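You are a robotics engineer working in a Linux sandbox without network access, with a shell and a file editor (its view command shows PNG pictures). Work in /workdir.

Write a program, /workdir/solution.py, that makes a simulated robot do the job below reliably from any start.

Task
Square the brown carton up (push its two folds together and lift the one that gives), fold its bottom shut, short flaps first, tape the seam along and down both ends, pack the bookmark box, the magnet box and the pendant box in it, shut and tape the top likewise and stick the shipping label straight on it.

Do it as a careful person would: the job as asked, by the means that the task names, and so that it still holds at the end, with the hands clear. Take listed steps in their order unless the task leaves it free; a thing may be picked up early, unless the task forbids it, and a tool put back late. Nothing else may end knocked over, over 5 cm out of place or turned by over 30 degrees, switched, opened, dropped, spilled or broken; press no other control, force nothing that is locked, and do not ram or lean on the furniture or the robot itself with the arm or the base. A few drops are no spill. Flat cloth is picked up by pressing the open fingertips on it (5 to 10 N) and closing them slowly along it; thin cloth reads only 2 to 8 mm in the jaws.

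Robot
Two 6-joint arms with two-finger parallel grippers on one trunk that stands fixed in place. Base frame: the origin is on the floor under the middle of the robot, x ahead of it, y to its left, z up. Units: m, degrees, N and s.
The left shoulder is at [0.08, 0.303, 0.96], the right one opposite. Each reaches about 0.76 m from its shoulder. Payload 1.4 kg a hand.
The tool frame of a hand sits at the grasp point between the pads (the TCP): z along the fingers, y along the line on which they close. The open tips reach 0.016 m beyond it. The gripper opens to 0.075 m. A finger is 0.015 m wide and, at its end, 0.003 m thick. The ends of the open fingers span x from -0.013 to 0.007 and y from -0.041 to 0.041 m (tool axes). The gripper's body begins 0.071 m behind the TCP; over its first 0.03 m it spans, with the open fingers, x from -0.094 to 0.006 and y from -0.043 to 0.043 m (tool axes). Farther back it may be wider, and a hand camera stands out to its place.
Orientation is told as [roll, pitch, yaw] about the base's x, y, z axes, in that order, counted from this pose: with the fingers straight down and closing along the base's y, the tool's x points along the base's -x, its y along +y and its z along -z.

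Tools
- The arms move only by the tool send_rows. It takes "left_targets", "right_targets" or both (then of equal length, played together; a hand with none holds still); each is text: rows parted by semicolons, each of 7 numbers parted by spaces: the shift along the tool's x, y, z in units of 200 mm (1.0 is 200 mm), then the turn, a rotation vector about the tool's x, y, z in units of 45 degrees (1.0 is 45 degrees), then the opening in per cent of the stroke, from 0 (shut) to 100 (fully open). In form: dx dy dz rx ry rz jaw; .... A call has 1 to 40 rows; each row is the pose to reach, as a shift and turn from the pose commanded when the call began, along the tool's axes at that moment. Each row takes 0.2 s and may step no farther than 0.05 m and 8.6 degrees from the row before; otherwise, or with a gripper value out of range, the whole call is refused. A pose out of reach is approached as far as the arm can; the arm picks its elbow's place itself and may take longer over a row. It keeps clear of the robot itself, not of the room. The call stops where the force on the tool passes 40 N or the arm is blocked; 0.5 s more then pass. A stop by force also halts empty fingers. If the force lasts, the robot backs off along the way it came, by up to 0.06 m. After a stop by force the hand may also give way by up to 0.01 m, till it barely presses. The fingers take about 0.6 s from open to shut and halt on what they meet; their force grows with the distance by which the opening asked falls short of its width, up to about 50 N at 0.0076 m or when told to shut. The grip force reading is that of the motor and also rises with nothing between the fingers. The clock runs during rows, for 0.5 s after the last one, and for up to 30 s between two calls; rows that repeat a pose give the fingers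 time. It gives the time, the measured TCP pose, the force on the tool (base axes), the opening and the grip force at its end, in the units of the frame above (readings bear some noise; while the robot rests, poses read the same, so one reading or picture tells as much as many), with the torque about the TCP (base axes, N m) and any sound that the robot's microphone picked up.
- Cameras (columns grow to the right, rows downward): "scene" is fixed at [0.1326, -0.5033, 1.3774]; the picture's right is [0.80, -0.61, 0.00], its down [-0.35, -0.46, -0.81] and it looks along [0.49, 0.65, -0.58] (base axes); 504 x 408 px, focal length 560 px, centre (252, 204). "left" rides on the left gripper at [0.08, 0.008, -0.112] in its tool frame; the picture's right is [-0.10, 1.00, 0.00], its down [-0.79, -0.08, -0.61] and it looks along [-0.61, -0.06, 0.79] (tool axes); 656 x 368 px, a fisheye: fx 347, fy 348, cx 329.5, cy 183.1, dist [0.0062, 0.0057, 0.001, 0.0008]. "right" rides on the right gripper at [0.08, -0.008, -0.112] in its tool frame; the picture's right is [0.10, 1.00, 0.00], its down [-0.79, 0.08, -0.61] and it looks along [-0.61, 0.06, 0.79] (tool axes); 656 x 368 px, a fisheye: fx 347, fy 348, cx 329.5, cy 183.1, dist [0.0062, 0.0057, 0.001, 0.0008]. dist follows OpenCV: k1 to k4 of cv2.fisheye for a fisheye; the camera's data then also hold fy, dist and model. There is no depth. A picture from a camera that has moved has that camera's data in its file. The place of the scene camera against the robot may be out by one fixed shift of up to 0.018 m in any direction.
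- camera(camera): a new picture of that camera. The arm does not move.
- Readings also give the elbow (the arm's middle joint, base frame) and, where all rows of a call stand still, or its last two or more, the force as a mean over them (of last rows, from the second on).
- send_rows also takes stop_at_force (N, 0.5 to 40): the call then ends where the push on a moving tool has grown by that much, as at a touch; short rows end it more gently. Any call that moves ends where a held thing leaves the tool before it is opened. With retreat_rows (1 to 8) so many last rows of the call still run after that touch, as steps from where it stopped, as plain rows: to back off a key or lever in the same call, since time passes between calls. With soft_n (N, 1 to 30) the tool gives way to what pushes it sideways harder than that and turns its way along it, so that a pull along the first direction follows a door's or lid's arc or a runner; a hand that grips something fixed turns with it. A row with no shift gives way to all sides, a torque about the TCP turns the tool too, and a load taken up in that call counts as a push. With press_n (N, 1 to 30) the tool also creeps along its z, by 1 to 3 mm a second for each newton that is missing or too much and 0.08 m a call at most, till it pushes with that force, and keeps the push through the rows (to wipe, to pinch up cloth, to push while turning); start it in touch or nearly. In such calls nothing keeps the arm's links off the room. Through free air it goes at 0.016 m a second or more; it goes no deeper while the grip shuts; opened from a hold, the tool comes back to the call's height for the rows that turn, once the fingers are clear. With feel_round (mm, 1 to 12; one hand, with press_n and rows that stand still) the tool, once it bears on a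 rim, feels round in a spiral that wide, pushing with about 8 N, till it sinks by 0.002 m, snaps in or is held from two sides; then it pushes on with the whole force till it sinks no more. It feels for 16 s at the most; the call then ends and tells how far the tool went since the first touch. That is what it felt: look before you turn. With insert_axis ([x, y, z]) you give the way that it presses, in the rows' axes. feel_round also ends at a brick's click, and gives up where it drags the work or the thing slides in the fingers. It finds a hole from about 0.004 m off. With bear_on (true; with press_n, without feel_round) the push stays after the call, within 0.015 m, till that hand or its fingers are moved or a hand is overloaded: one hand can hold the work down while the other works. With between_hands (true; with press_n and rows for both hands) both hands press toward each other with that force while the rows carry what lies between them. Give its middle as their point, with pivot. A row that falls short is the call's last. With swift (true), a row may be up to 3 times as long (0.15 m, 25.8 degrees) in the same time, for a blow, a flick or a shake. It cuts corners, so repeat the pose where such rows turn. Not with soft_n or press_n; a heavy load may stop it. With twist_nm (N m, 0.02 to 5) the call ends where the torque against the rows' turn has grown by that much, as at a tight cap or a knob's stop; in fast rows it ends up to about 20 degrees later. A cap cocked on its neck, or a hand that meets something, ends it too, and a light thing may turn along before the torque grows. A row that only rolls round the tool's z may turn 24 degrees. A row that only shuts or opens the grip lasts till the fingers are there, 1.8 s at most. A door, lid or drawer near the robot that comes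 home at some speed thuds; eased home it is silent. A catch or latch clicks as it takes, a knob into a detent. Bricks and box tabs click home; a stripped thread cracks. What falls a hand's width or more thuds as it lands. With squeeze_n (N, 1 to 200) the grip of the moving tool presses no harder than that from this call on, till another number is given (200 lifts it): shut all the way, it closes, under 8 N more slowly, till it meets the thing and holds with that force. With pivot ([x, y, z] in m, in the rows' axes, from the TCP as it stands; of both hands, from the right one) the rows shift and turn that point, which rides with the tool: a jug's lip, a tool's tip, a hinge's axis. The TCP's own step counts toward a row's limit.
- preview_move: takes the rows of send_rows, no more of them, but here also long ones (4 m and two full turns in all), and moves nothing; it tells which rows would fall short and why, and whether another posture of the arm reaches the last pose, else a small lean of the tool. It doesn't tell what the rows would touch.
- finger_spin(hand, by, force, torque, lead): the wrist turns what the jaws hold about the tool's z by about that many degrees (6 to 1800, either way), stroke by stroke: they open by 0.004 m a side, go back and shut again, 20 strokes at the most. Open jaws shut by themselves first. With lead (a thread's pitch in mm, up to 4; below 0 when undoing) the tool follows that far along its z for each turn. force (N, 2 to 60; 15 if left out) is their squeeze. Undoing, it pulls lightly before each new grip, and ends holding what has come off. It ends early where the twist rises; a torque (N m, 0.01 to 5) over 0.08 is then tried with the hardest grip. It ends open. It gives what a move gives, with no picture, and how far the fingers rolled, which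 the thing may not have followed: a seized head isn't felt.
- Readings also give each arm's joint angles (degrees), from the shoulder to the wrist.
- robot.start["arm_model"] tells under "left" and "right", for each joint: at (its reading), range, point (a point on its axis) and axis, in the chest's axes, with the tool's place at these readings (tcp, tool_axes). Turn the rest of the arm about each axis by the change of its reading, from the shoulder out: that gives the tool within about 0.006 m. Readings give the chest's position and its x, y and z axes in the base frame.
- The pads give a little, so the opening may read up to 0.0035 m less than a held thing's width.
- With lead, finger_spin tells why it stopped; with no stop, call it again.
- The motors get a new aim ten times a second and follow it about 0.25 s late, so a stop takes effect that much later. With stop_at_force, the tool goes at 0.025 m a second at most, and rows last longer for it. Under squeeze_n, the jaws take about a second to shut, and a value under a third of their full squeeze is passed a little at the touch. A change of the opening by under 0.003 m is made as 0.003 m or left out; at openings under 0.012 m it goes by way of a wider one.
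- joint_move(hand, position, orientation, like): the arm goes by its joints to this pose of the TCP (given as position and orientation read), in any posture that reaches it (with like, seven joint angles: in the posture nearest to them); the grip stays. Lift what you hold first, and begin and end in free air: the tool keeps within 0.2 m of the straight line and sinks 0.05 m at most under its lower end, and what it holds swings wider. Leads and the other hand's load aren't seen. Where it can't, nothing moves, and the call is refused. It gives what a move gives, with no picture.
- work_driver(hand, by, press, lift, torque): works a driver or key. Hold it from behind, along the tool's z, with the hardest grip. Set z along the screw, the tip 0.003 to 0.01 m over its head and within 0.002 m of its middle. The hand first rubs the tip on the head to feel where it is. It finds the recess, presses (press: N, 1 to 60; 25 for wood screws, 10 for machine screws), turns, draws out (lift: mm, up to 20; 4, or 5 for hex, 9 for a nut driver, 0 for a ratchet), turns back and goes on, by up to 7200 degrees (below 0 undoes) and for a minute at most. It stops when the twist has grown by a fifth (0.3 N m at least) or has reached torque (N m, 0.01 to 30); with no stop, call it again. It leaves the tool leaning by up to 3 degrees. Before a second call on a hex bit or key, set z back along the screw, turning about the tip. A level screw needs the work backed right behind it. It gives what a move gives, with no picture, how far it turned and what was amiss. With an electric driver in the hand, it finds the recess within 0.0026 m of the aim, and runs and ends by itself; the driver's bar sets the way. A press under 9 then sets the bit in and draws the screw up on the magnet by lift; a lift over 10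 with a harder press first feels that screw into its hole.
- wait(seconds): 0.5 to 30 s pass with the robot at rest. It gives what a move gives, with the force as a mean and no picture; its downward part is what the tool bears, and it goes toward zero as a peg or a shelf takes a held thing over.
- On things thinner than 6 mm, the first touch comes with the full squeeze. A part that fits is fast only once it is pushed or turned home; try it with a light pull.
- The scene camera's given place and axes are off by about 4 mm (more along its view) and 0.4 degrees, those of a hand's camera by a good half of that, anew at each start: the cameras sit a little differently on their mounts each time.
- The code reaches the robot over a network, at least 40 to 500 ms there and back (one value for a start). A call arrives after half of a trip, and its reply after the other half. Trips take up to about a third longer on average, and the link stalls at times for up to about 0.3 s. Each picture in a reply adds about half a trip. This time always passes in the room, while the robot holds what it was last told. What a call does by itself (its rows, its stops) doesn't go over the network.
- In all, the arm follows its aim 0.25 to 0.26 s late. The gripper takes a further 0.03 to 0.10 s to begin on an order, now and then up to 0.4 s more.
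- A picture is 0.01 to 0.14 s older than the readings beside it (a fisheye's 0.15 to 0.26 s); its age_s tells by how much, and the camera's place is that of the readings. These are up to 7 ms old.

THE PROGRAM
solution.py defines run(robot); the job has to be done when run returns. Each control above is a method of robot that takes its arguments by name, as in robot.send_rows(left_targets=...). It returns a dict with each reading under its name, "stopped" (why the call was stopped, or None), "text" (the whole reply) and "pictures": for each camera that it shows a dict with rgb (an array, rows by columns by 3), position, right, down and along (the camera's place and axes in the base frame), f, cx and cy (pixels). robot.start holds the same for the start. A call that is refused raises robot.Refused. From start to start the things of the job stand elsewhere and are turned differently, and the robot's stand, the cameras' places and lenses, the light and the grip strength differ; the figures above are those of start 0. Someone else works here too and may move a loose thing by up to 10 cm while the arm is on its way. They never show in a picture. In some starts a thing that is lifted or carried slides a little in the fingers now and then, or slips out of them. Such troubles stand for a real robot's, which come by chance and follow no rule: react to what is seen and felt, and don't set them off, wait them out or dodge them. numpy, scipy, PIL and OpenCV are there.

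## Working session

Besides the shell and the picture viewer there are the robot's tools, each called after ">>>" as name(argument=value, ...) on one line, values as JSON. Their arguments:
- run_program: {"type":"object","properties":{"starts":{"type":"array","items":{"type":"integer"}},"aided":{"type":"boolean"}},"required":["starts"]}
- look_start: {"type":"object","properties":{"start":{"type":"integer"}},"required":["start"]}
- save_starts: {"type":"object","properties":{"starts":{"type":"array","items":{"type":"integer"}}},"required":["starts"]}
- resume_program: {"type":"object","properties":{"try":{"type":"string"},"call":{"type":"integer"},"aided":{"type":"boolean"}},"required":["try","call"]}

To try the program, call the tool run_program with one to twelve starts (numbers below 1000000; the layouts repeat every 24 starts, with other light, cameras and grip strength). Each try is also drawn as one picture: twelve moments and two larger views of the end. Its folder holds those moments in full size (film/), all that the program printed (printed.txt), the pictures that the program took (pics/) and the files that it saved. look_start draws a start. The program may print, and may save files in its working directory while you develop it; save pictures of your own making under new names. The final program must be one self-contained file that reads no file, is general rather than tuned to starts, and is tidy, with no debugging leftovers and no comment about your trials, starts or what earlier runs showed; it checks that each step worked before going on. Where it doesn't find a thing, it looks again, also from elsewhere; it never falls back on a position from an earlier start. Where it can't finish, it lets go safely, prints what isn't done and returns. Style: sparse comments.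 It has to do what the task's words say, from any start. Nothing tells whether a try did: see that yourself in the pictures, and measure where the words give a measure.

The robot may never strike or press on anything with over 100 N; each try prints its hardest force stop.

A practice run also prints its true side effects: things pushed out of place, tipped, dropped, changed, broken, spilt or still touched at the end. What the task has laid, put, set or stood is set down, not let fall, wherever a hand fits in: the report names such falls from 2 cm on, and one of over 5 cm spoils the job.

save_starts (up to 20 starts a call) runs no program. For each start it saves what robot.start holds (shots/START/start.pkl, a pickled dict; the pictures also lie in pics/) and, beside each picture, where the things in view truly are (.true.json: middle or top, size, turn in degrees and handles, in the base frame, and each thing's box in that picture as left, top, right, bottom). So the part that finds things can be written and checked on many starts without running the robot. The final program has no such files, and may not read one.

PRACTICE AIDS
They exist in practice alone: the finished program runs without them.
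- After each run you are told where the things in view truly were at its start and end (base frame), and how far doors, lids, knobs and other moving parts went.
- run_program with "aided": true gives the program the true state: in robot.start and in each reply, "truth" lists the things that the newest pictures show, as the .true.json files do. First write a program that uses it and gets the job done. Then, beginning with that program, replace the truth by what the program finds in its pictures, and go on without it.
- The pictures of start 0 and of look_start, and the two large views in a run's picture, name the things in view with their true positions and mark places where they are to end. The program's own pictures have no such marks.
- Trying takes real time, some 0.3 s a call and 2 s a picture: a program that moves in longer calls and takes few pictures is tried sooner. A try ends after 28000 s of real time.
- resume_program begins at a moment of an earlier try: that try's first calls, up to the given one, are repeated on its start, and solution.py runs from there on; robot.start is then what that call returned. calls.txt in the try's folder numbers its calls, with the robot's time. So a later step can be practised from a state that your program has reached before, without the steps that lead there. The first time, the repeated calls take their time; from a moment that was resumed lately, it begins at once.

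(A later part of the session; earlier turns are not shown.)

View /workdir/v/m.png

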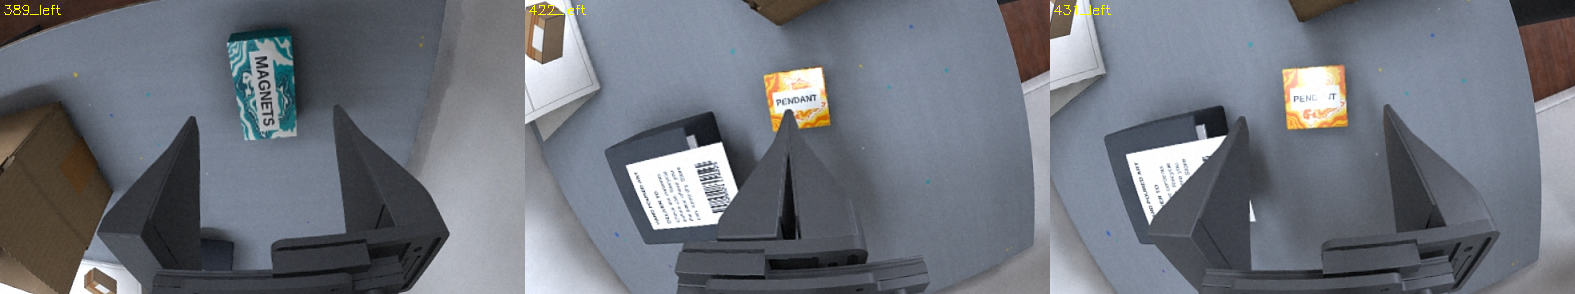

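```bash
cd /workdir && ls && wc -l src/*.py
```

```text
__pycache__
build.py
calib_fit.pkl
crop.py
dev.py
dry.out
dry.py
ed.py
go.sh
jx.py
layouts.pkl
lg.sh
marks.pkl
mont.py
olddev.py
pics
rl.py
runs
sh.sh
shots
sl.sh
solution.py
src
src_ctx10
src_ctx11
src_ctx7
src_ctx9
start0
t1.py
t10.py
t11.py
t12.py
t13.py
t14.py
t15.py
t16.py
t17.py
t18.py
t19.py
t2.py
t20.py
t21.py
t22.py
t23.py
t3.py
t30.py
t31.py
t32.py
t33.py
t34.py
t35.py
t36.py
t37.py
t38.py
t39.py
t4.py
t40.py
t41.py
t42.py
t43.py
t44.py
t45.py
t46.py
t47.py
t48.py
t49.py
t5.py
t50.py
t51.py
t52.py
t53.py
t54.py
t55.py
t5b.py
t6.py
t7.py
t8.py
t9.py
tx.py
v
   118 src/a_base.py
    90 src/b_arm.py
    84 src/c_cam.py
   140 src/d_rig.py
   112 src/e_space.py
   138 src/f_fit.py
   226 src/g_things.py
    97 src/h_calib.py
   180 src/i_poses.py
   241 src/j_place.py
   226 src/k_boxes.py
   205 src/l_gun.py
   457 src/m_job.py
  2314 total
```

```bash
cd /workdir && cat src/a_base.py src/b_arm.py src/c_cam.py
```

```text
import itertools
import math

import cv2
import numpy as np
from scipy.optimize import least_squares
from scipy.spatial.transform import Rotation

TABLE = 0.74
EX, EY, EZ = np.eye(3)
DOWN = np.diag([-1.0, 1.0, -1.0])
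STROKE = 0.075
HANDS = ("left", "right")


class Failed(Exception):
    pass


class Slipped(Failed):
    pass


# ---------------------------------------------------------------- geometry

def vec(*a):
    return np.array(a, float)


def unit(v):
    v = np.asarray(v, float)
    return v / np.linalg.norm(v)


def norm(v):
    return float(np.linalg.norm(v))


def wrap(deg, period=360.0):
    return (deg + period / 2) % period - period / 2


def highest(entries):
    return max(entries, key=lambda entry: entry[0])


def sin(deg):
    return math.sin(math.radians(deg))


def cos(deg):
    return math.cos(math.radians(deg))


def heading(v):
    return math.degrees(math.atan2(v[1], v[0]))


def expm(w):
    return cv2.Rodrigues(np.asarray(w, float))[0]


def logm(R):
    return Rotation.from_matrix(R).as_rotvec()


def rot(axis, deg):
    return expm(unit(axis) * math.radians(deg))


def pose(p=(0, 0, 0), R=None):
    T = np.eye(4)
    T[:3, 3] = p
    if R is not None:
        T[:3, :3] = R
    return T


def flat_pose(x, y, yaw, z=TABLE):
    return pose((x, y, z), rot(EZ, yaw))


def inv(T):
    return pose(-T[:3, :3].T @ T[:3, 3], T[:3, :3].T)


def apply(T, p):
    return np.asarray(p, float) @ T[:3, :3].T + T[:3, 3]


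def shifted(T, d):
    return pose(T[:3, 3] + d, T[:3, :3])


def turned(T, point, axis, deg):
    R = rot(axis, deg)
    return pose(point + R @ (T[:3, 3] - point), R @ T[:3, :3])


def blend(A, B, s):
    w = logm(A[:3, :3].T @ B[:3, :3])
    return pose(A[:3, 3] + s * (B[:3, 3] - A[:3, 3]), A[:3, :3] @ expm(s * w))


def gap(A, B):
    c = (np.trace(A[:3, :3].T @ B[:3, :3]) - 1) / 2
    return norm(A[:3, 3] - B[:3, 3]), math.degrees(math.acos(min(1.0, max(-1.0, c))))


def aim(z, x):
    """Tool axes with the fingers along z and the camera's side toward x."""
    z = unit(z)
    x = unit(np.asarray(x, float) - np.dot(x, z) * z)
    return np.column_stack([x, np.cross(z, x), z])


def from_rpy(rpy):
    return Rotation.from_euler("xyz", rpy, degrees=True).as_matrix() @ DOWN
# ---------------------------------------------------------------- arm kinematics

MIRROR = {"left": -1.0, "right": 1.0}
LOW = vec(-148, -88, 2, -88, 2, -118)
HIGH = vec(173, 118, 175, 88, 178, 118)
SHOULDER_Z = 0.96
UPPER, FORE, WRIST = 0.264, math.hypot(0.245, 0.06), 0.074
FORE_BEND = math.atan2(0.245, 0.06)
WRIST_TO_TCP = vec(0.044, 0, 0.1663)
STIFFNESS = vec(300, 300, 300, 13.6, 13.6, 12)


def solve_arm(hand, T):
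    """Joint angles for a tool pose and how far (degrees) they stay from the nearest limit."""
    s = MIRROR[hand]
    R = T[:3, :3]
    w = T[:3, 3] - R @ WRIST_TO_TCP - (0.06, -0.3 * s, SHOULDER_Z)
    a1 = math.atan2(w[1], w[0])
    c, n = math.cos(a1), math.sin(a1)
    M = np.array([[c, n, 0], [-n, c, 0], [0, 0, 1]]) @ R @ DOWN
    pitch = math.atan2(M[0, 2], M[2, 2])
    a5 = math.asin(max(-1.0, min(1.0, M[1, 2])))
    a6 = -math.atan2(M[1, 0], M[1, 1])
    r = math.hypot(w[0], w[1]) - 0.02 + WRIST * math.sin(pitch)
    z = w[2] + WRIST * math.cos(pitch)
    d = math.hypot(r, z)
    over = max(0.0, d - (UPPER + FORE - 1e-4))
    d = max(d - over, 0.03)
    inner = math.acos((UPPER ** 2 + d * d - FORE ** 2) / (2 * UPPER * d))
    bend = math.acos((d * d - UPPER ** 2 - FORE ** 2) / (2 * UPPER * FORE))
    a2 = math.atan2(r, z) - inner
    a3 = bend - FORE_BEND
    q = np.degrees([s * a1, a2, a3, pitch - a2 - a3, s * a5, s * a6]) + (0, 0, 90, 90, 90, 0)
    q[3] = wrap(q[3])
    room = min((q - LOW).min(), (HIGH - q).min(), math.degrees(bend) - 15 - over * 500, (norm(w) - 0.16) * 500)
    return q, float(room)


def arm_frames(hand, q):
    """Poses of the upper arm, the forearm, the wrist's first link and the tool."""
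    s = MIRROR[hand]
    R = rot(EZ, s * q[0])
    upper = pose(vec(0.06, -0.3 * s, SHOULDER_Z) + R @ (0.02, 0, 0), R @ rot(EY, q[1]))
    fore = upper @ pose((0, 0, UPPER), rot(EY, q[2] - 90))
    wrist = fore @ pose((0.245, 0, 0.06), rot(EY, q[3] - 90))
    R = rot(EX, -s * (q[4] - 90)) @ rot(EZ, -s * q[5]) @ DOWN
    return upper, fore, wrist, wrist @ pose(R @ WRIST_TO_TCP - (0, 0, WRIST), R)


def room(hand, *poses):
    return min(solve_arm(hand, T)[1] for T in poses)


def within_reach(hand, T):
    q, spare = solve_arm(hand, T)
    if spare >= 1:
        return T
    q = np.clip(q, LOW + 1, HIGH - 1)
    q[2] = max(q[2], 105 - math.degrees(FORE_BEND))
    return arm_frames(hand, q)[-1]


def jacobian(hand, q):
    """Columns: TCP shift (m) and turn (rad) for one radian of each joint."""
    T = arm_frames(hand, q)[-1]
    J = np.zeros((6, 6))
    for i in range(6):
        U = arm_frames(hand, q + 0.01 * np.eye(6)[i])[-1]
        J[:, i] = np.r_[U[:3, 3] - T[:3, 3], logm(U[:3, :3] @ T[:3, :3].T)] / math.radians(0.01)
    return J


def levers(hand, q):
    """The lever (m) of the hand's weight about each joint, counted from a middle posture."""
    upper, fore, wrist, T = arm_frames(hand, q)
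    knuckle = apply(wrist, (0, 0, -WRIST))
    axes = vec(EZ, upper[:3, 1], fore[:3, 1], wrist[:3, 1], -MIRROR[hand] * wrist[:3, 0], MIRROR[hand] * T[:3, 2])
    arms = apply(T, (-0.035, 0, -0.11)) - vec(knuckle, upper[:3, 3], fore[:3, 3], wrist[:3, 3], knuckle, knuckle)
    return axes[:, 1] * arms[:, 0] - axes[:, 0] * arms[:, 1] - (0, 0.35, 0.25, 0.05, 0, 0)


def pushing(hand, T, *loads):
    """The pose to ask for so that the soft arm stays at T while it exerts each (force, point)."""
    wrench = np.zeros(6)
    for load in loads:
        force, point = load if isinstance(load, tuple) else (load, T[:3, 3])
        wrench += np.r_[force, np.cross(point - T[:3, 3], force)]
    q = solve_arm(hand, T)[0]
    give = np.degrees(jacobian(hand, q).T @ wrench / STIFFNESS)
    return arm_frames(hand, q + give)[-1] @ inv(arm_frames(hand, q)[-1]) @ T
# ---------------------------------------------------------------- cameras

HUES = {"brown": (-60, 17, 0.3), "floor": (-29, 11, 0.4), "red": (-5, 14, 0.65), "tape": (-58, 12, 0.75),
        "yellow": (-78, 11, 0.9), "purple": (52, 22, 0.45), "teal": (180, 25, 0.45)}


def sample(image, uv, outside=0.0):
    uv = np.asarray(uv, np.float32)
    flat = uv.reshape(len(uv), -1, 2)
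    return cv2.remap(image, flat, None, cv2.INTER_LINEAR, borderValue=outside).reshape(uv.shape[:-1])


def filled(image, size):
    kernel = cv2.getStructuringElement(cv2.MORPH_ELLIPSE, (size | 1,) * 2)
    return cv2.morphologyEx(image.astype(np.float32), cv2.MORPH_CLOSE, kernel)


class View:
    """One picture with its lens and its camera's pose (x right, y down, z along)."""

    def __init__(self, data, cast=None):
        self.rgb = np.ascontiguousarray(data["rgb"], dtype=np.uint8)
        U, _, V = np.linalg.svd(np.column_stack([data["right"], data["down"], data["along"]]))
        self.T = pose(data["position"], U @ V)
        self.f = vec(data["f"], data.get("fy", data["f"]))
        self.c = vec(data["cx"], data["cy"])
        self.fisheye = data.get("model") == "fisheye"
        self.dist = np.asarray(data.get("dist", np.zeros(4)), float)
        self.hidden = np.zeros(self.rgb.shape[:2], np.float32)
        self.balance(cast)

    def balance(self, cast):
        """Hue, saturation and brightness, counted from the picture's greys."""
        self.smooth = cv2.GaussianBlur(self.rgb.astype(np.float32), (0, 0), 0.8)
        logs = np.log(self.smooth + 8)
        tint, light = logs[..., ::2] - logs[..., 1:2], logs.mean(-1)
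        some = tint[::4, ::4].reshape(-1, 2)
        self.cast = np.median(some, 0) if cast is None else cast
        for radius in (0.15, 0.1, 0.1):
            near = np.linalg.norm(some - self.cast, axis=1) < radius
            if near.sum() > 200:
                self.cast = np.median(some[near], 0)
        tint = tint - self.cast
        self.hue = np.degrees(np.arctan2(tint[..., 1], tint[..., 0]))
        self.saturation, self.light = np.hypot(tint[..., 0], tint[..., 1]), light

    def field(self, colour, close=0):
        """How much each pixel has of a colour, 0 to 1; close fills print of that many pixels."""
        if colour == "white":
            image = np.clip((self.light - np.percentile(self.light, 99)) / 1.2 + 1, 0, 1) * (self.saturation < 0.25)
        elif colour == "warm":
            image = self.smooth[..., 0] / math.exp(self.cast[0]) - self.smooth[..., 2] / math.exp(self.cast[1])
            image = image / max(20.0, np.percentile(image, 92))
        else:
            hue, width, full = HUES[colour]
            image = np.clip((width - np.abs(wrap(self.hue - hue))) / 6 + 0.5, 0, 1) * np.minimum(self.saturation / full, 1)
        return filled(image, close)

    def hide_balls(self, balls):
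        reach = np.linalg.norm(balls[:, :3] - self.T[:3, 3], axis=1)
        ahead = (balls[:, :3] - self.T[:3, 3]) @ self.T[:3, 2] > 0.02
        for uv, r in zip(self.project(balls[ahead, :3]), (self.f[0] * (balls[:, 3] + 0.008) / reach)[ahead]):
            cv2.circle(self.hidden, tuple(int(c) for c in uv), int(min(r * 1.15, 400)), 1.0, -1)

    def hide_hull(self, points):
        points = np.asarray(points)
        dense = np.vstack([points] + [(points + p) / 2 for p in points])
        hull = cv2.convexHull(np.clip(self.project(dense), -2000, 2000).astype(np.int32))
        cv2.fillConvexPoly(self.hidden, hull, 1.0)
        cv2.polylines(self.hidden, [hull], True, 1.0, 12)

    def bend(self, t):
        k, t2 = self.dist, t * t
        return t * (1 + t2 * (k[0] + t2 * (k[1] + t2 * (k[2] + t2 * k[3]))))

    def project(self, P, T=None):
        T = self.T if T is None else T
        Q = (np.asarray(P, float) - T[:3, 3]) @ T[:3, :3]
        if self.fisheye:
            r = np.maximum(np.hypot(Q[..., 0], Q[..., 1]), 1e-9)
            scale = self.bend(np.minimum(np.arctan2(r, Q[..., 2]), 1.6)) / r
        else:
            scale = 1 / np.maximum(Q[..., 2], 1e-3)
        return Q[..., :2] * scale[..., None] * self.f + self.c
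```

```bash
cd /workdir && cat src/d_rig.py src/e_space.py src/f_fit.py
```

```text
# ---------------------------------------------------------------- motion

class Rig:
    """Both arms, moved by absolute poses."""

    def __init__(self, robot):
        self.robot = robot
        self.cmd, self.asked, self.at, self.read, self.cast = {}, {}, {}, {}, {}
        self.offset = {h: np.zeros((2, 6)) for h in HANDS}
        self.mount = {c: np.eye(4) for c in HANDS + ("scene",)}
        self.held, self.gentle, self.heard = dict.fromkeys(HANDS, 0.0), set(), ""
        self.take(robot.start)
        self.resync(*HANDS)
        self.jaw = {h: self.opening(h) for h in HANDS}

    def resync(self, *hands):
        for h in hands:
            self.cmd[h], self.asked[h] = self.at[h].copy(), self.read[h].copy()

    def corrected(self, hand, T, sign=1.0):
        """The true pose for a read one, or (sign -1) the pose to ask for."""
        q = solve_arm(hand, T)[0]
        fixed, sag = self.offset[hand]
        return arm_frames(hand, q + sign * (fixed + sag * levers(hand, q)))[-1] @ inv(arm_frames(hand, q)[-1]) @ T

    def recount(self):
        self.cmd = {h: self.corrected(h, self.asked[h]) for h in HANDS}
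        self.take(self.last)

    def take(self, reply):
        if "left_position" in reply:
            self.last = reply
            self.heard += str(reply.get("heard") or "")
            for h in HANDS:
                self.read[h] = pose(reply[h + "_position"], from_rpy(reply[h + "_orientation"]))
                self.at[h] = self.corrected(h, self.read[h])
        return reply

    def opening(self, hand):
        return float(self.last[hand + "_opening"])

    def check_grips(self):
        for h, width in self.held.items():
            if self.jaw[h] == 0 and self.opening(h) < max(width - 0.005, width / 3):
                self.held[h] = 0.0
                self.resync(*HANDS)
                raise Slipped(f"the {h} hand has lost its load")

    def force(self, hand):
        return np.array(self.last[hand + "_force"], float)

    def look(self, camera, data=None):
        if data is None:
            data = self.robot.camera(camera=camera)["pictures"][camera]
        view = View(data, self.cast.get(camera))
        self.cast.setdefault(camera, view.cast)
        view.name, view.given, view.read = camera, view.T.copy(), self.read.get(camera)
        if camera in HANDS:
            for part in hand_hulls(self.opening(camera)):
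                view.hide_hull(apply(view.read, part))
        self.repose(view)
        for h in HANDS:
            if h != camera:
                view.hide_balls(arm_balls(h, self.at[h], self.opening(h)))
                view.hide_hull(apply(self.at[h], np.vstack(hand_hulls(self.opening(h)))))
        return view

    def repose(self, view):
        view.T = view.given @ self.mount[view.name]
        if view.name in HANDS:
            view.T = self.corrected(view.name, view.read) @ inv(view.read) @ view.T

    def wait(self, seconds):
        self.take(self.robot.wait(seconds=seconds))

    def play(self, tracks, **options):
        """Send per-hand lists of (pose, opening), one entry a row."""
        emptied = {h for h in self.gentle & set(tracks) if not self.held[h]}
        if emptied:
            options, self.gentle = {"squeeze_n": 200, **options}, self.gentle - emptied
        n = max(len(t) for t in tracks.values())
        tracks = {h: list(t) + [t[-1]] * (n - len(t)) for h, t in tracks.items()}
        size = math.ceil(n / math.ceil(n / 40))
        for first in range(0, n, size):
            args, ends = {}, {}
            for h, track in tracks.items():
                rows, ask, back = [], self.asked[h], inv(self.asked[h])
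                for T, jaw in track[first:first + size]:
                    if room(h, self.corrected(h, T, -1)) < 0: print("OUT OF REACH", h, solve_arm(h, T)[0].round())  # DEBUG
                    goal = within_reach(h, self.corrected(h, T, -1))
                    ask = blend(ask, goal, 1 / max(1.0, *np.divide(gap(ask, goal), (0.049, 8.5))))
                    D = back @ ask
                    row = [*D[:3, 3] / 0.2, *np.degrees(logm(D[:3, :3])) / 45, np.clip(jaw / STROKE * 100, 0, 100)]
                    rows.append(" ".join(f"{v:.5f}" for v in row))
                args[h + "_targets"], ends[h] = "; ".join(rows), (T, ask, jaw)
            reply = self.take(self.robot.send_rows(**args, **options))
            for h, end in ends.items():
                self.cmd[h], self.asked[h], self.jaw[h] = end
            self.check_grips()
            if reply["stopped"]:
                self.wait(0.5)
                self.resync(*HANDS)
                return reply["stopped"]
            short = [h for h in HANDS if f"{h} hand out of reach" in reply["text"]]
            if short:
                self.resync(*short)
                return "out of reach"
        return None

    def move(self, speed=0.12, turn=35.0, hold=0, jaw=None, options=None, **paths):
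        """Lead hands through lists of poses; lists of equal length are kept in step."""
        paths = {h: [self.cmd[h]] + (p if isinstance(p, list) else [p]) for h, p in paths.items()}
        legs = max(len(p) for p in paths.values())
        paths = {h: p + [p[-1]] * (legs - len(p)) for h, p in paths.items()}
        cost = [0.0]
        for i in range(1, legs):
            gaps = np.array([gap(p[i - 1], p[i]) for p in paths.values()])
            cost.append(cost[-1] + max(1e-6, (gaps / (min(speed * 0.2, 0.045), min(turn * 0.2, 8.0))).max()))
        n = max(1, math.ceil(cost[-1]))
        marks = np.interp(np.arange(1, n + 1) * cost[-1] / n, cost, np.arange(legs))
        tracks = {}
        for h, p in paths.items():
            want = jaw.get(h, self.jaw[h]) if isinstance(jaw, dict) else self.jaw[h] if jaw is None else jaw
            tracks[h] = []
            for m in marks:
                i = min(int(m), legs - 2)
                tracks[h].append((blend(p[i], p[i + 1], m - i), want))
            tracks[h] += [tracks[h][-1]] * hold
        return self.play(tracks, **(options or {}))

    def grip(self, hand, squeeze):
        """Shut the jaws with this force; returns their opening."""
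        self.play({hand: [(self.cmd[hand], 0.0)] * 7}, squeeze_n=squeeze)
        self.held[hand] = self.opening(hand)
        self.gentle.add(hand)
        return self.held[hand]

    def release(self, hand, width):
        self.play({hand: [(self.cmd[hand], width)] * 3})
        self.held[hand] = 0.0
# ---------------------------------------------------------------- clearance

class Block:
    """An obstacle: a box with its pose and half sizes."""

    def __init__(self, T, half):
        self.T, self.half = T, np.asarray(half, float)

    def distance(self, points):
        d = np.abs((points - self.T[:3, 3]) @ self.T[:3, :3]) - self.half
        return np.linalg.norm(np.maximum(d, 0), axis=-1) + np.minimum(d.max(-1), 0)


def chain(a, b, n):
    return np.linspace(np.asarray(a, float), np.asarray(b, float), n)


def hand_balls(jaw):
    """Balls (x, y, z, radius) in tool axes that cover the hand behind its fingertips."""
    parts = [chain((-0.044, 0, -0.1, 0.03), (-0.044, 0, -0.17, 0.036), 4),
             chain((0, 0, -0.135, 0.008), (0.08, 0, -0.112, 0.018), 4)]
    for s in (-1, 1):
        inner, outer = s * (jaw / 2 + 0.003), s * (jaw / 2 + 0.017)
        parts += [chain((0.004, inner, -0.005, 0.005), (0.003, outer, -0.058, 0.006), 4),
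                  chain((-0.028, inner, -0.005, 0.004), (-0.048, inner, -0.027, 0.004), 2),
                  chain((-0.074, inner, -0.039, 0.004), (-0.102, inner, -0.05, 0.004), 2),
                  chain((-0.025, outer, -0.058, 0.006), (-0.1, outer, -0.058, 0.006), 4),
                  chain((-0.002, s * 0.037, -0.077, 0.009), (-0.088, s * 0.037, -0.077, 0.009), 5)]
    return np.vstack(parts)


def hand_hulls(jaw):
    """Corners of the two fingers and of the hand's body, in tool axes."""
    finger = vec((0.008, 0, 0.016), (-0.013, 0, 0.016), (0.008, 0.003, 0.016), (0.008, 0.022, -0.053),
                 (0.008, 0, -0.06), (-0.105, 0, -0.047), (-0.1, 0.022, -0.055)) + (0, jaw / 2, 0)
    body = [(x, y, z) for x in (-0.105, 0.008) for y in (-0.048, 0.048) for z in (-0.068, -0.1)]
    return finger, finger * (1, -1, 1), np.array(body)


def placed(T, balls):
    return np.column_stack([apply(T, balls[:, :3]), balls[:, 3]])


LINK_BALLS = (chain((0, 0, 0.05, 0.048), (0, 0, UPPER, 0.05), 5),
              np.vstack([chain((0, 0, 0.055, 0.048), (0.245, 0, 0.06, 0.042), 6)]),
              chain((0, 0, -0.07, 0.04), (0.06, 0, -0.07, 0.038), 3))


def arm_balls(hand, T, jaw):
    links = arm_frames(hand, solve_arm(hand, T)[0])
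    return np.vstack([placed(T, hand_balls(jaw))] + [placed(L, b) for L, b in zip(links, LINK_BALLS)])


def clearance(balls, blocks):
    gaps = [balls[:, 2] - TABLE] + [b.distance(balls[:, :3]) for b in blocks]
    return float((np.min(gaps, 0) - balls[:, 3]).min())


def apart(a, b):
    d = np.linalg.norm(a[:, None, :3] - b[None, :, :3], axis=-1)
    return float((d - a[:, None, 3] - b[None, :, 3]).min())


def other(hand):
    return HANDS[hand == "left"]


def joint_line(hand, qa, qb, step=4.0):
    n = max(1, math.ceil(np.abs(qb - qa).max() / step))
    return [arm_frames(hand, qa + (qb - qa) * i / n)[-1] for i in range(1, n + 1)]


def free_way(hand, start, goal, blocks, partner, load, jaw, attempt=0, margin=0.02):
    """Poses from start to goal that keep clear of the blocks and the other arm."""
    def gap_at(T):
        balls = np.vstack([arm_balls(hand, T, jaw), placed(T, tip_balls(jaw) if load is None else load)])
        return min(clearance(balls, blocks), apart(balls, partner) - 0.01)

    ends = [(T[:3, 3], gap_at(T) - 0.002) for T in (start, goal)]
    tight = min(5.0, room(hand, start, goal) - 0.2)

    def slack(way, floor):
        worst = 1.0
        for T in way:
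            need = min([margin] + [g + 0.3 * norm(T[:3, 3] - p) for p, g in ends])
            worst = min(worst, gap_at(T) - need, (room(hand, T) - tight) * 0.01)
            if worst < floor:
                break
        return worst

    qa, qb = solve_arm(hand, start)[0], solve_arm(hand, goal)[0]
    lifts = [vec(0, -a, b, 0, 0, 0) for a, b in ((10, 0), (20, 0), (25, 15), (35, 0), (45, 20))]
    plans = [[]] + [via for d in lifts for via in ([(qa + qb) / 2 + d], [qa + d], [qb + d], [qa + d, qb + d])]
    plans, dice = plans[1 + 4 * attempt:] if attempt else plans, np.random.default_rng(attempt)
    for _ in range(150):
        plans.append([q + lifts[dice.integers(4)] + dice.normal(0, 18, 6) for q in (qa, qb)])
    best = (-1.0, None)
    for via in plans:
        stops = [qa] + [np.clip(q, LOW + 6, HIGH - 6) for q in via] + [qb]
        way = [T for a, b in zip(stops, stops[1:]) for T in joint_line(hand, a, b)]
        score = slack(way, best[0])
        if score > best[0]:
            best = (score, way)
        if score >= 0:
            break
    if best[0] < -0.6 * margin:
        raise Failed(f"no free way for the {hand} hand")
    return best[1][:-1] + [goal]


def tip_balls(jaw):
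    return np.array([(-0.003, s * (jaw / 2 + 0.002), 0.008, 0.008) for s in (-1, 1)])
# ---------------------------------------------------------------- fitting shapes to pictures

GRID = 0.004


def level_map(views, fields, z, low, high):
    """Mean of the fields over the views on the level z, and how many views see each cell."""
    xs, ys = np.arange(low[0], high[0], GRID), np.arange(low[1], high[1], GRID)
    cells = np.stack([*np.meshgrid(xs, ys), np.full((len(ys), len(xs)), z)], -1)
    total, seen = np.zeros((2,) + cells.shape[:2], np.float32)
    for view, field in zip(views, fields):
        uv = view.project(cells)
        free = sample(view.hidden, uv, 1.0) < 0.01
        total += free * sample(field, uv)
        seen += free
    return total / np.maximum(seen, 1), seen, cells


def search(views, colour, z, stencil, size, yaws, near=None, spread=0.0):
    """The flat pose at which stencil(x, y) (1 in, -1 out, else 0) best matches a colour, and its score."""
    if near is None:
        low, high = vec(-0.05, -0.95), vec(0.95, 0.7)
    else:
        low, high = near[:2] - spread - size, near[:2] + spread + size
    image, seen, cells = level_map(views, [v.field(colour, 5) for v in views], z, low, high)
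    image = ((image - 0.4) * (seen > 0)).astype(np.float32)
    allowed = 1.0 if near is None else np.abs(cells[..., :2] - near[:2]).max(-1) <= spread
    x, y = np.meshgrid(*[np.arange(-round(size / GRID), round(size / GRID) + 1) * GRID] * 2)
    best = (0.0, None)
    for yaw in yaws:
        kernel = stencil(x * cos(yaw) + y * sin(yaw), y * cos(yaw) - x * sin(yaw)).astype(np.float32)
        kernel /= np.where(kernel > 0, kernel[kernel > 0].sum(), -kernel[kernel < 0].sum())
        score = cv2.filter2D(image, -1, kernel, borderType=cv2.BORDER_CONSTANT) * allowed
        cell = np.unravel_index(score.argmax(), score.shape)
        if score[cell] > best[0]:
            best = (float(score[cell]), flat_pose(*cells[cell][:2], yaw))
    return best[1], best[0]


def rectangle(x, y, half, rim=0.016):
    beyond = np.maximum(np.abs(x) - half[0], np.abs(y) - half[1])
    return (beyond < 0) * 1.0 - ((beyond > 0.004) & (beyond < 0.004 + rim))


def coverage(view, field, shrink):
    """A function that tells how well the hull of some points covers the field and nothing else."""
    weight = cv2.resize((field - 0.45) * (1 - view.hidden), None, fx=1 / shrink, fy=1 / shrink, interpolation=cv2.INTER_AREA)

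    def score(points):
        mask, uv = np.zeros(weight.shape, np.uint8), np.clip(view.project(points), -500, 1200)
        cv2.fillConvexPoly(mask, cv2.convexHull((((uv + 0.5) / shrink - 0.5) * 16).astype(np.int32)), 1, shift=4)
        return float(weight[mask > 0].sum())

    return score


def climb(score, x, moves):
    """The best score near x and where it is, by ever smaller moves."""
    best = score(x)
    for size in (4, 2, 1, 0.5):
        for _ in range(30):
            value, trial = highest((score(x + s * d), x + s * d) for s in (-size, size) for d in moves)
            if value <= best:
                break
            best, x = value, trial
    return best, x


def strand(a, b, *normals, step=0.006):
    """Rows (point, tangent, normal, second normal) along an edge, short of its ends."""
    a, b = np.asarray(a, float), np.asarray(b, float)
    n = max(3, int(norm(b - a) / step))
    return np.hstack([chain(a, b, n + 2)[1:-1], np.tile(np.r_[unit(b - a), normals[0], normals[-1]], (n, 1))])


def cuboid(low, high, step=0.006):
    rows, axes = [], np.eye(3)
    for k in range(3):
        i, j = (k + 1) % 3, (k + 2) % 3
        for si in (-1, 1):
            for sj in (-1, 1):
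                a, b = np.array(low, float), np.array(high, float)
                a[i] = b[i] = high[i] if si > 0 else low[i]
                a[j] = b[j] = high[j] if sj > 0 else low[j]
                rows.append(strand(a, b, si * axes[i], sj * axes[j], step=step))
    return np.vstack(rows)


def circle(centre, radius):
    out = np.array([(cos(a), sin(a), 0) for a in range(0, 360, 8)])
    return np.hstack([centre + radius * out, np.cross(EZ, out), out, out])


def trace(view, field, edges, T, reach, eye=None, groove=False):
    """Seek the outline's edges along their normals. Returns points, their pixels and normals, and the number tried."""
    eye = view.T if eye is None else eye
    toward = apply(np.linalg.inv(T), eye[:3, 3]) - edges[:, :3]
    facing = (toward * edges[:, 6:9]).sum(1) * (toward * edges[:, 9:]).sum(1)
    edges = edges[(facing < 0) | (edges[:, 6:9] == edges[:, 9:]).all(1)]
    if not len(edges):
        return np.zeros((0, 3)), np.zeros((0, 2)), np.zeros((0, 2)), 0
    uv, along, out = (view.project(apply(T, edges[:, :3] + 0.001 * d), eye)
                      for d in (0, edges[:, 3:6], edges[:, 6:9] + edges[:, 9:]))
    normal = (along - uv)[:, ::-1] * (1, -1)
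    normal *= np.sign((normal * (out - uv)).sum(1, keepdims=True)) / (np.linalg.norm(normal, axis=1, keepdims=True) + 1e-9)
    steps = np.arange(-reach, reach + 0.01, 0.25)
    spots = uv[:, None] + steps[None, :, None] * normal[:, None]
    value = {d: sample(field, spots + d * normal[:, None]) for d in (-3, -1, 0, 1, 3)}
    if groove:
        fall = np.minimum(value[-3], value[3]) - value[0]
    else:
        fall = value[-1] - value[1] + 0.25 * (value[-3] - value[3])
    free = sum(sample(view.hidden, spots + d * normal[:, None], 1.0) for d in (-3, 3)) < 0.01
    fall = fall * free
    at = (fall * (1 - 0.25 * np.abs(steps) / max(reach, 12))).argmax(1)
    rows = np.arange(len(at))
    good = (fall[rows, at] > 0.25) & (at > 0) & (at < len(steps) - 1)
    return edges[good, :3], spots[rows, at][good], normal[good], int(free[:, len(steps) // 2].sum())


def misfit(view, marks, T, eye=None):
    return ((view.project(apply(T, marks[0]), eye) - marks[1]) * marks[2]).sum(1)


def slid(T, x):
    """A pose on the table after a shift (mm) and a turn (degrees)."""
    return T @ flat_pose(x[0] * 0.001, x[1] * 0.001, x[2], 0)


def refine(views, fields, edges, T, reaches=(14, 8, 4, 3)):
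    """Slide and turn a pose on the table till its outline fits. Also gives the share of the outline that does."""
    x, errors, tried = np.zeros(3), np.zeros(0), 0
    for reach in reaches:
        marks = [trace(v, f, edges, slid(T, x), reach) for v, f in zip(views, fields)]
        fit = least_squares(lambda x: np.concatenate([misfit(v, m, slid(T, x)) for v, m in zip(views, marks)] + [x / 25]),
                            x, loss="cauchy", f_scale=max(1.0, reach / 4), max_nfev=25)
        x, errors, tried = fit.x, fit.fun[:-3], sum(m[3] for m in marks)
    return slid(T, x), float((np.abs(errors) < 2).sum() / max(tried, 25))
```

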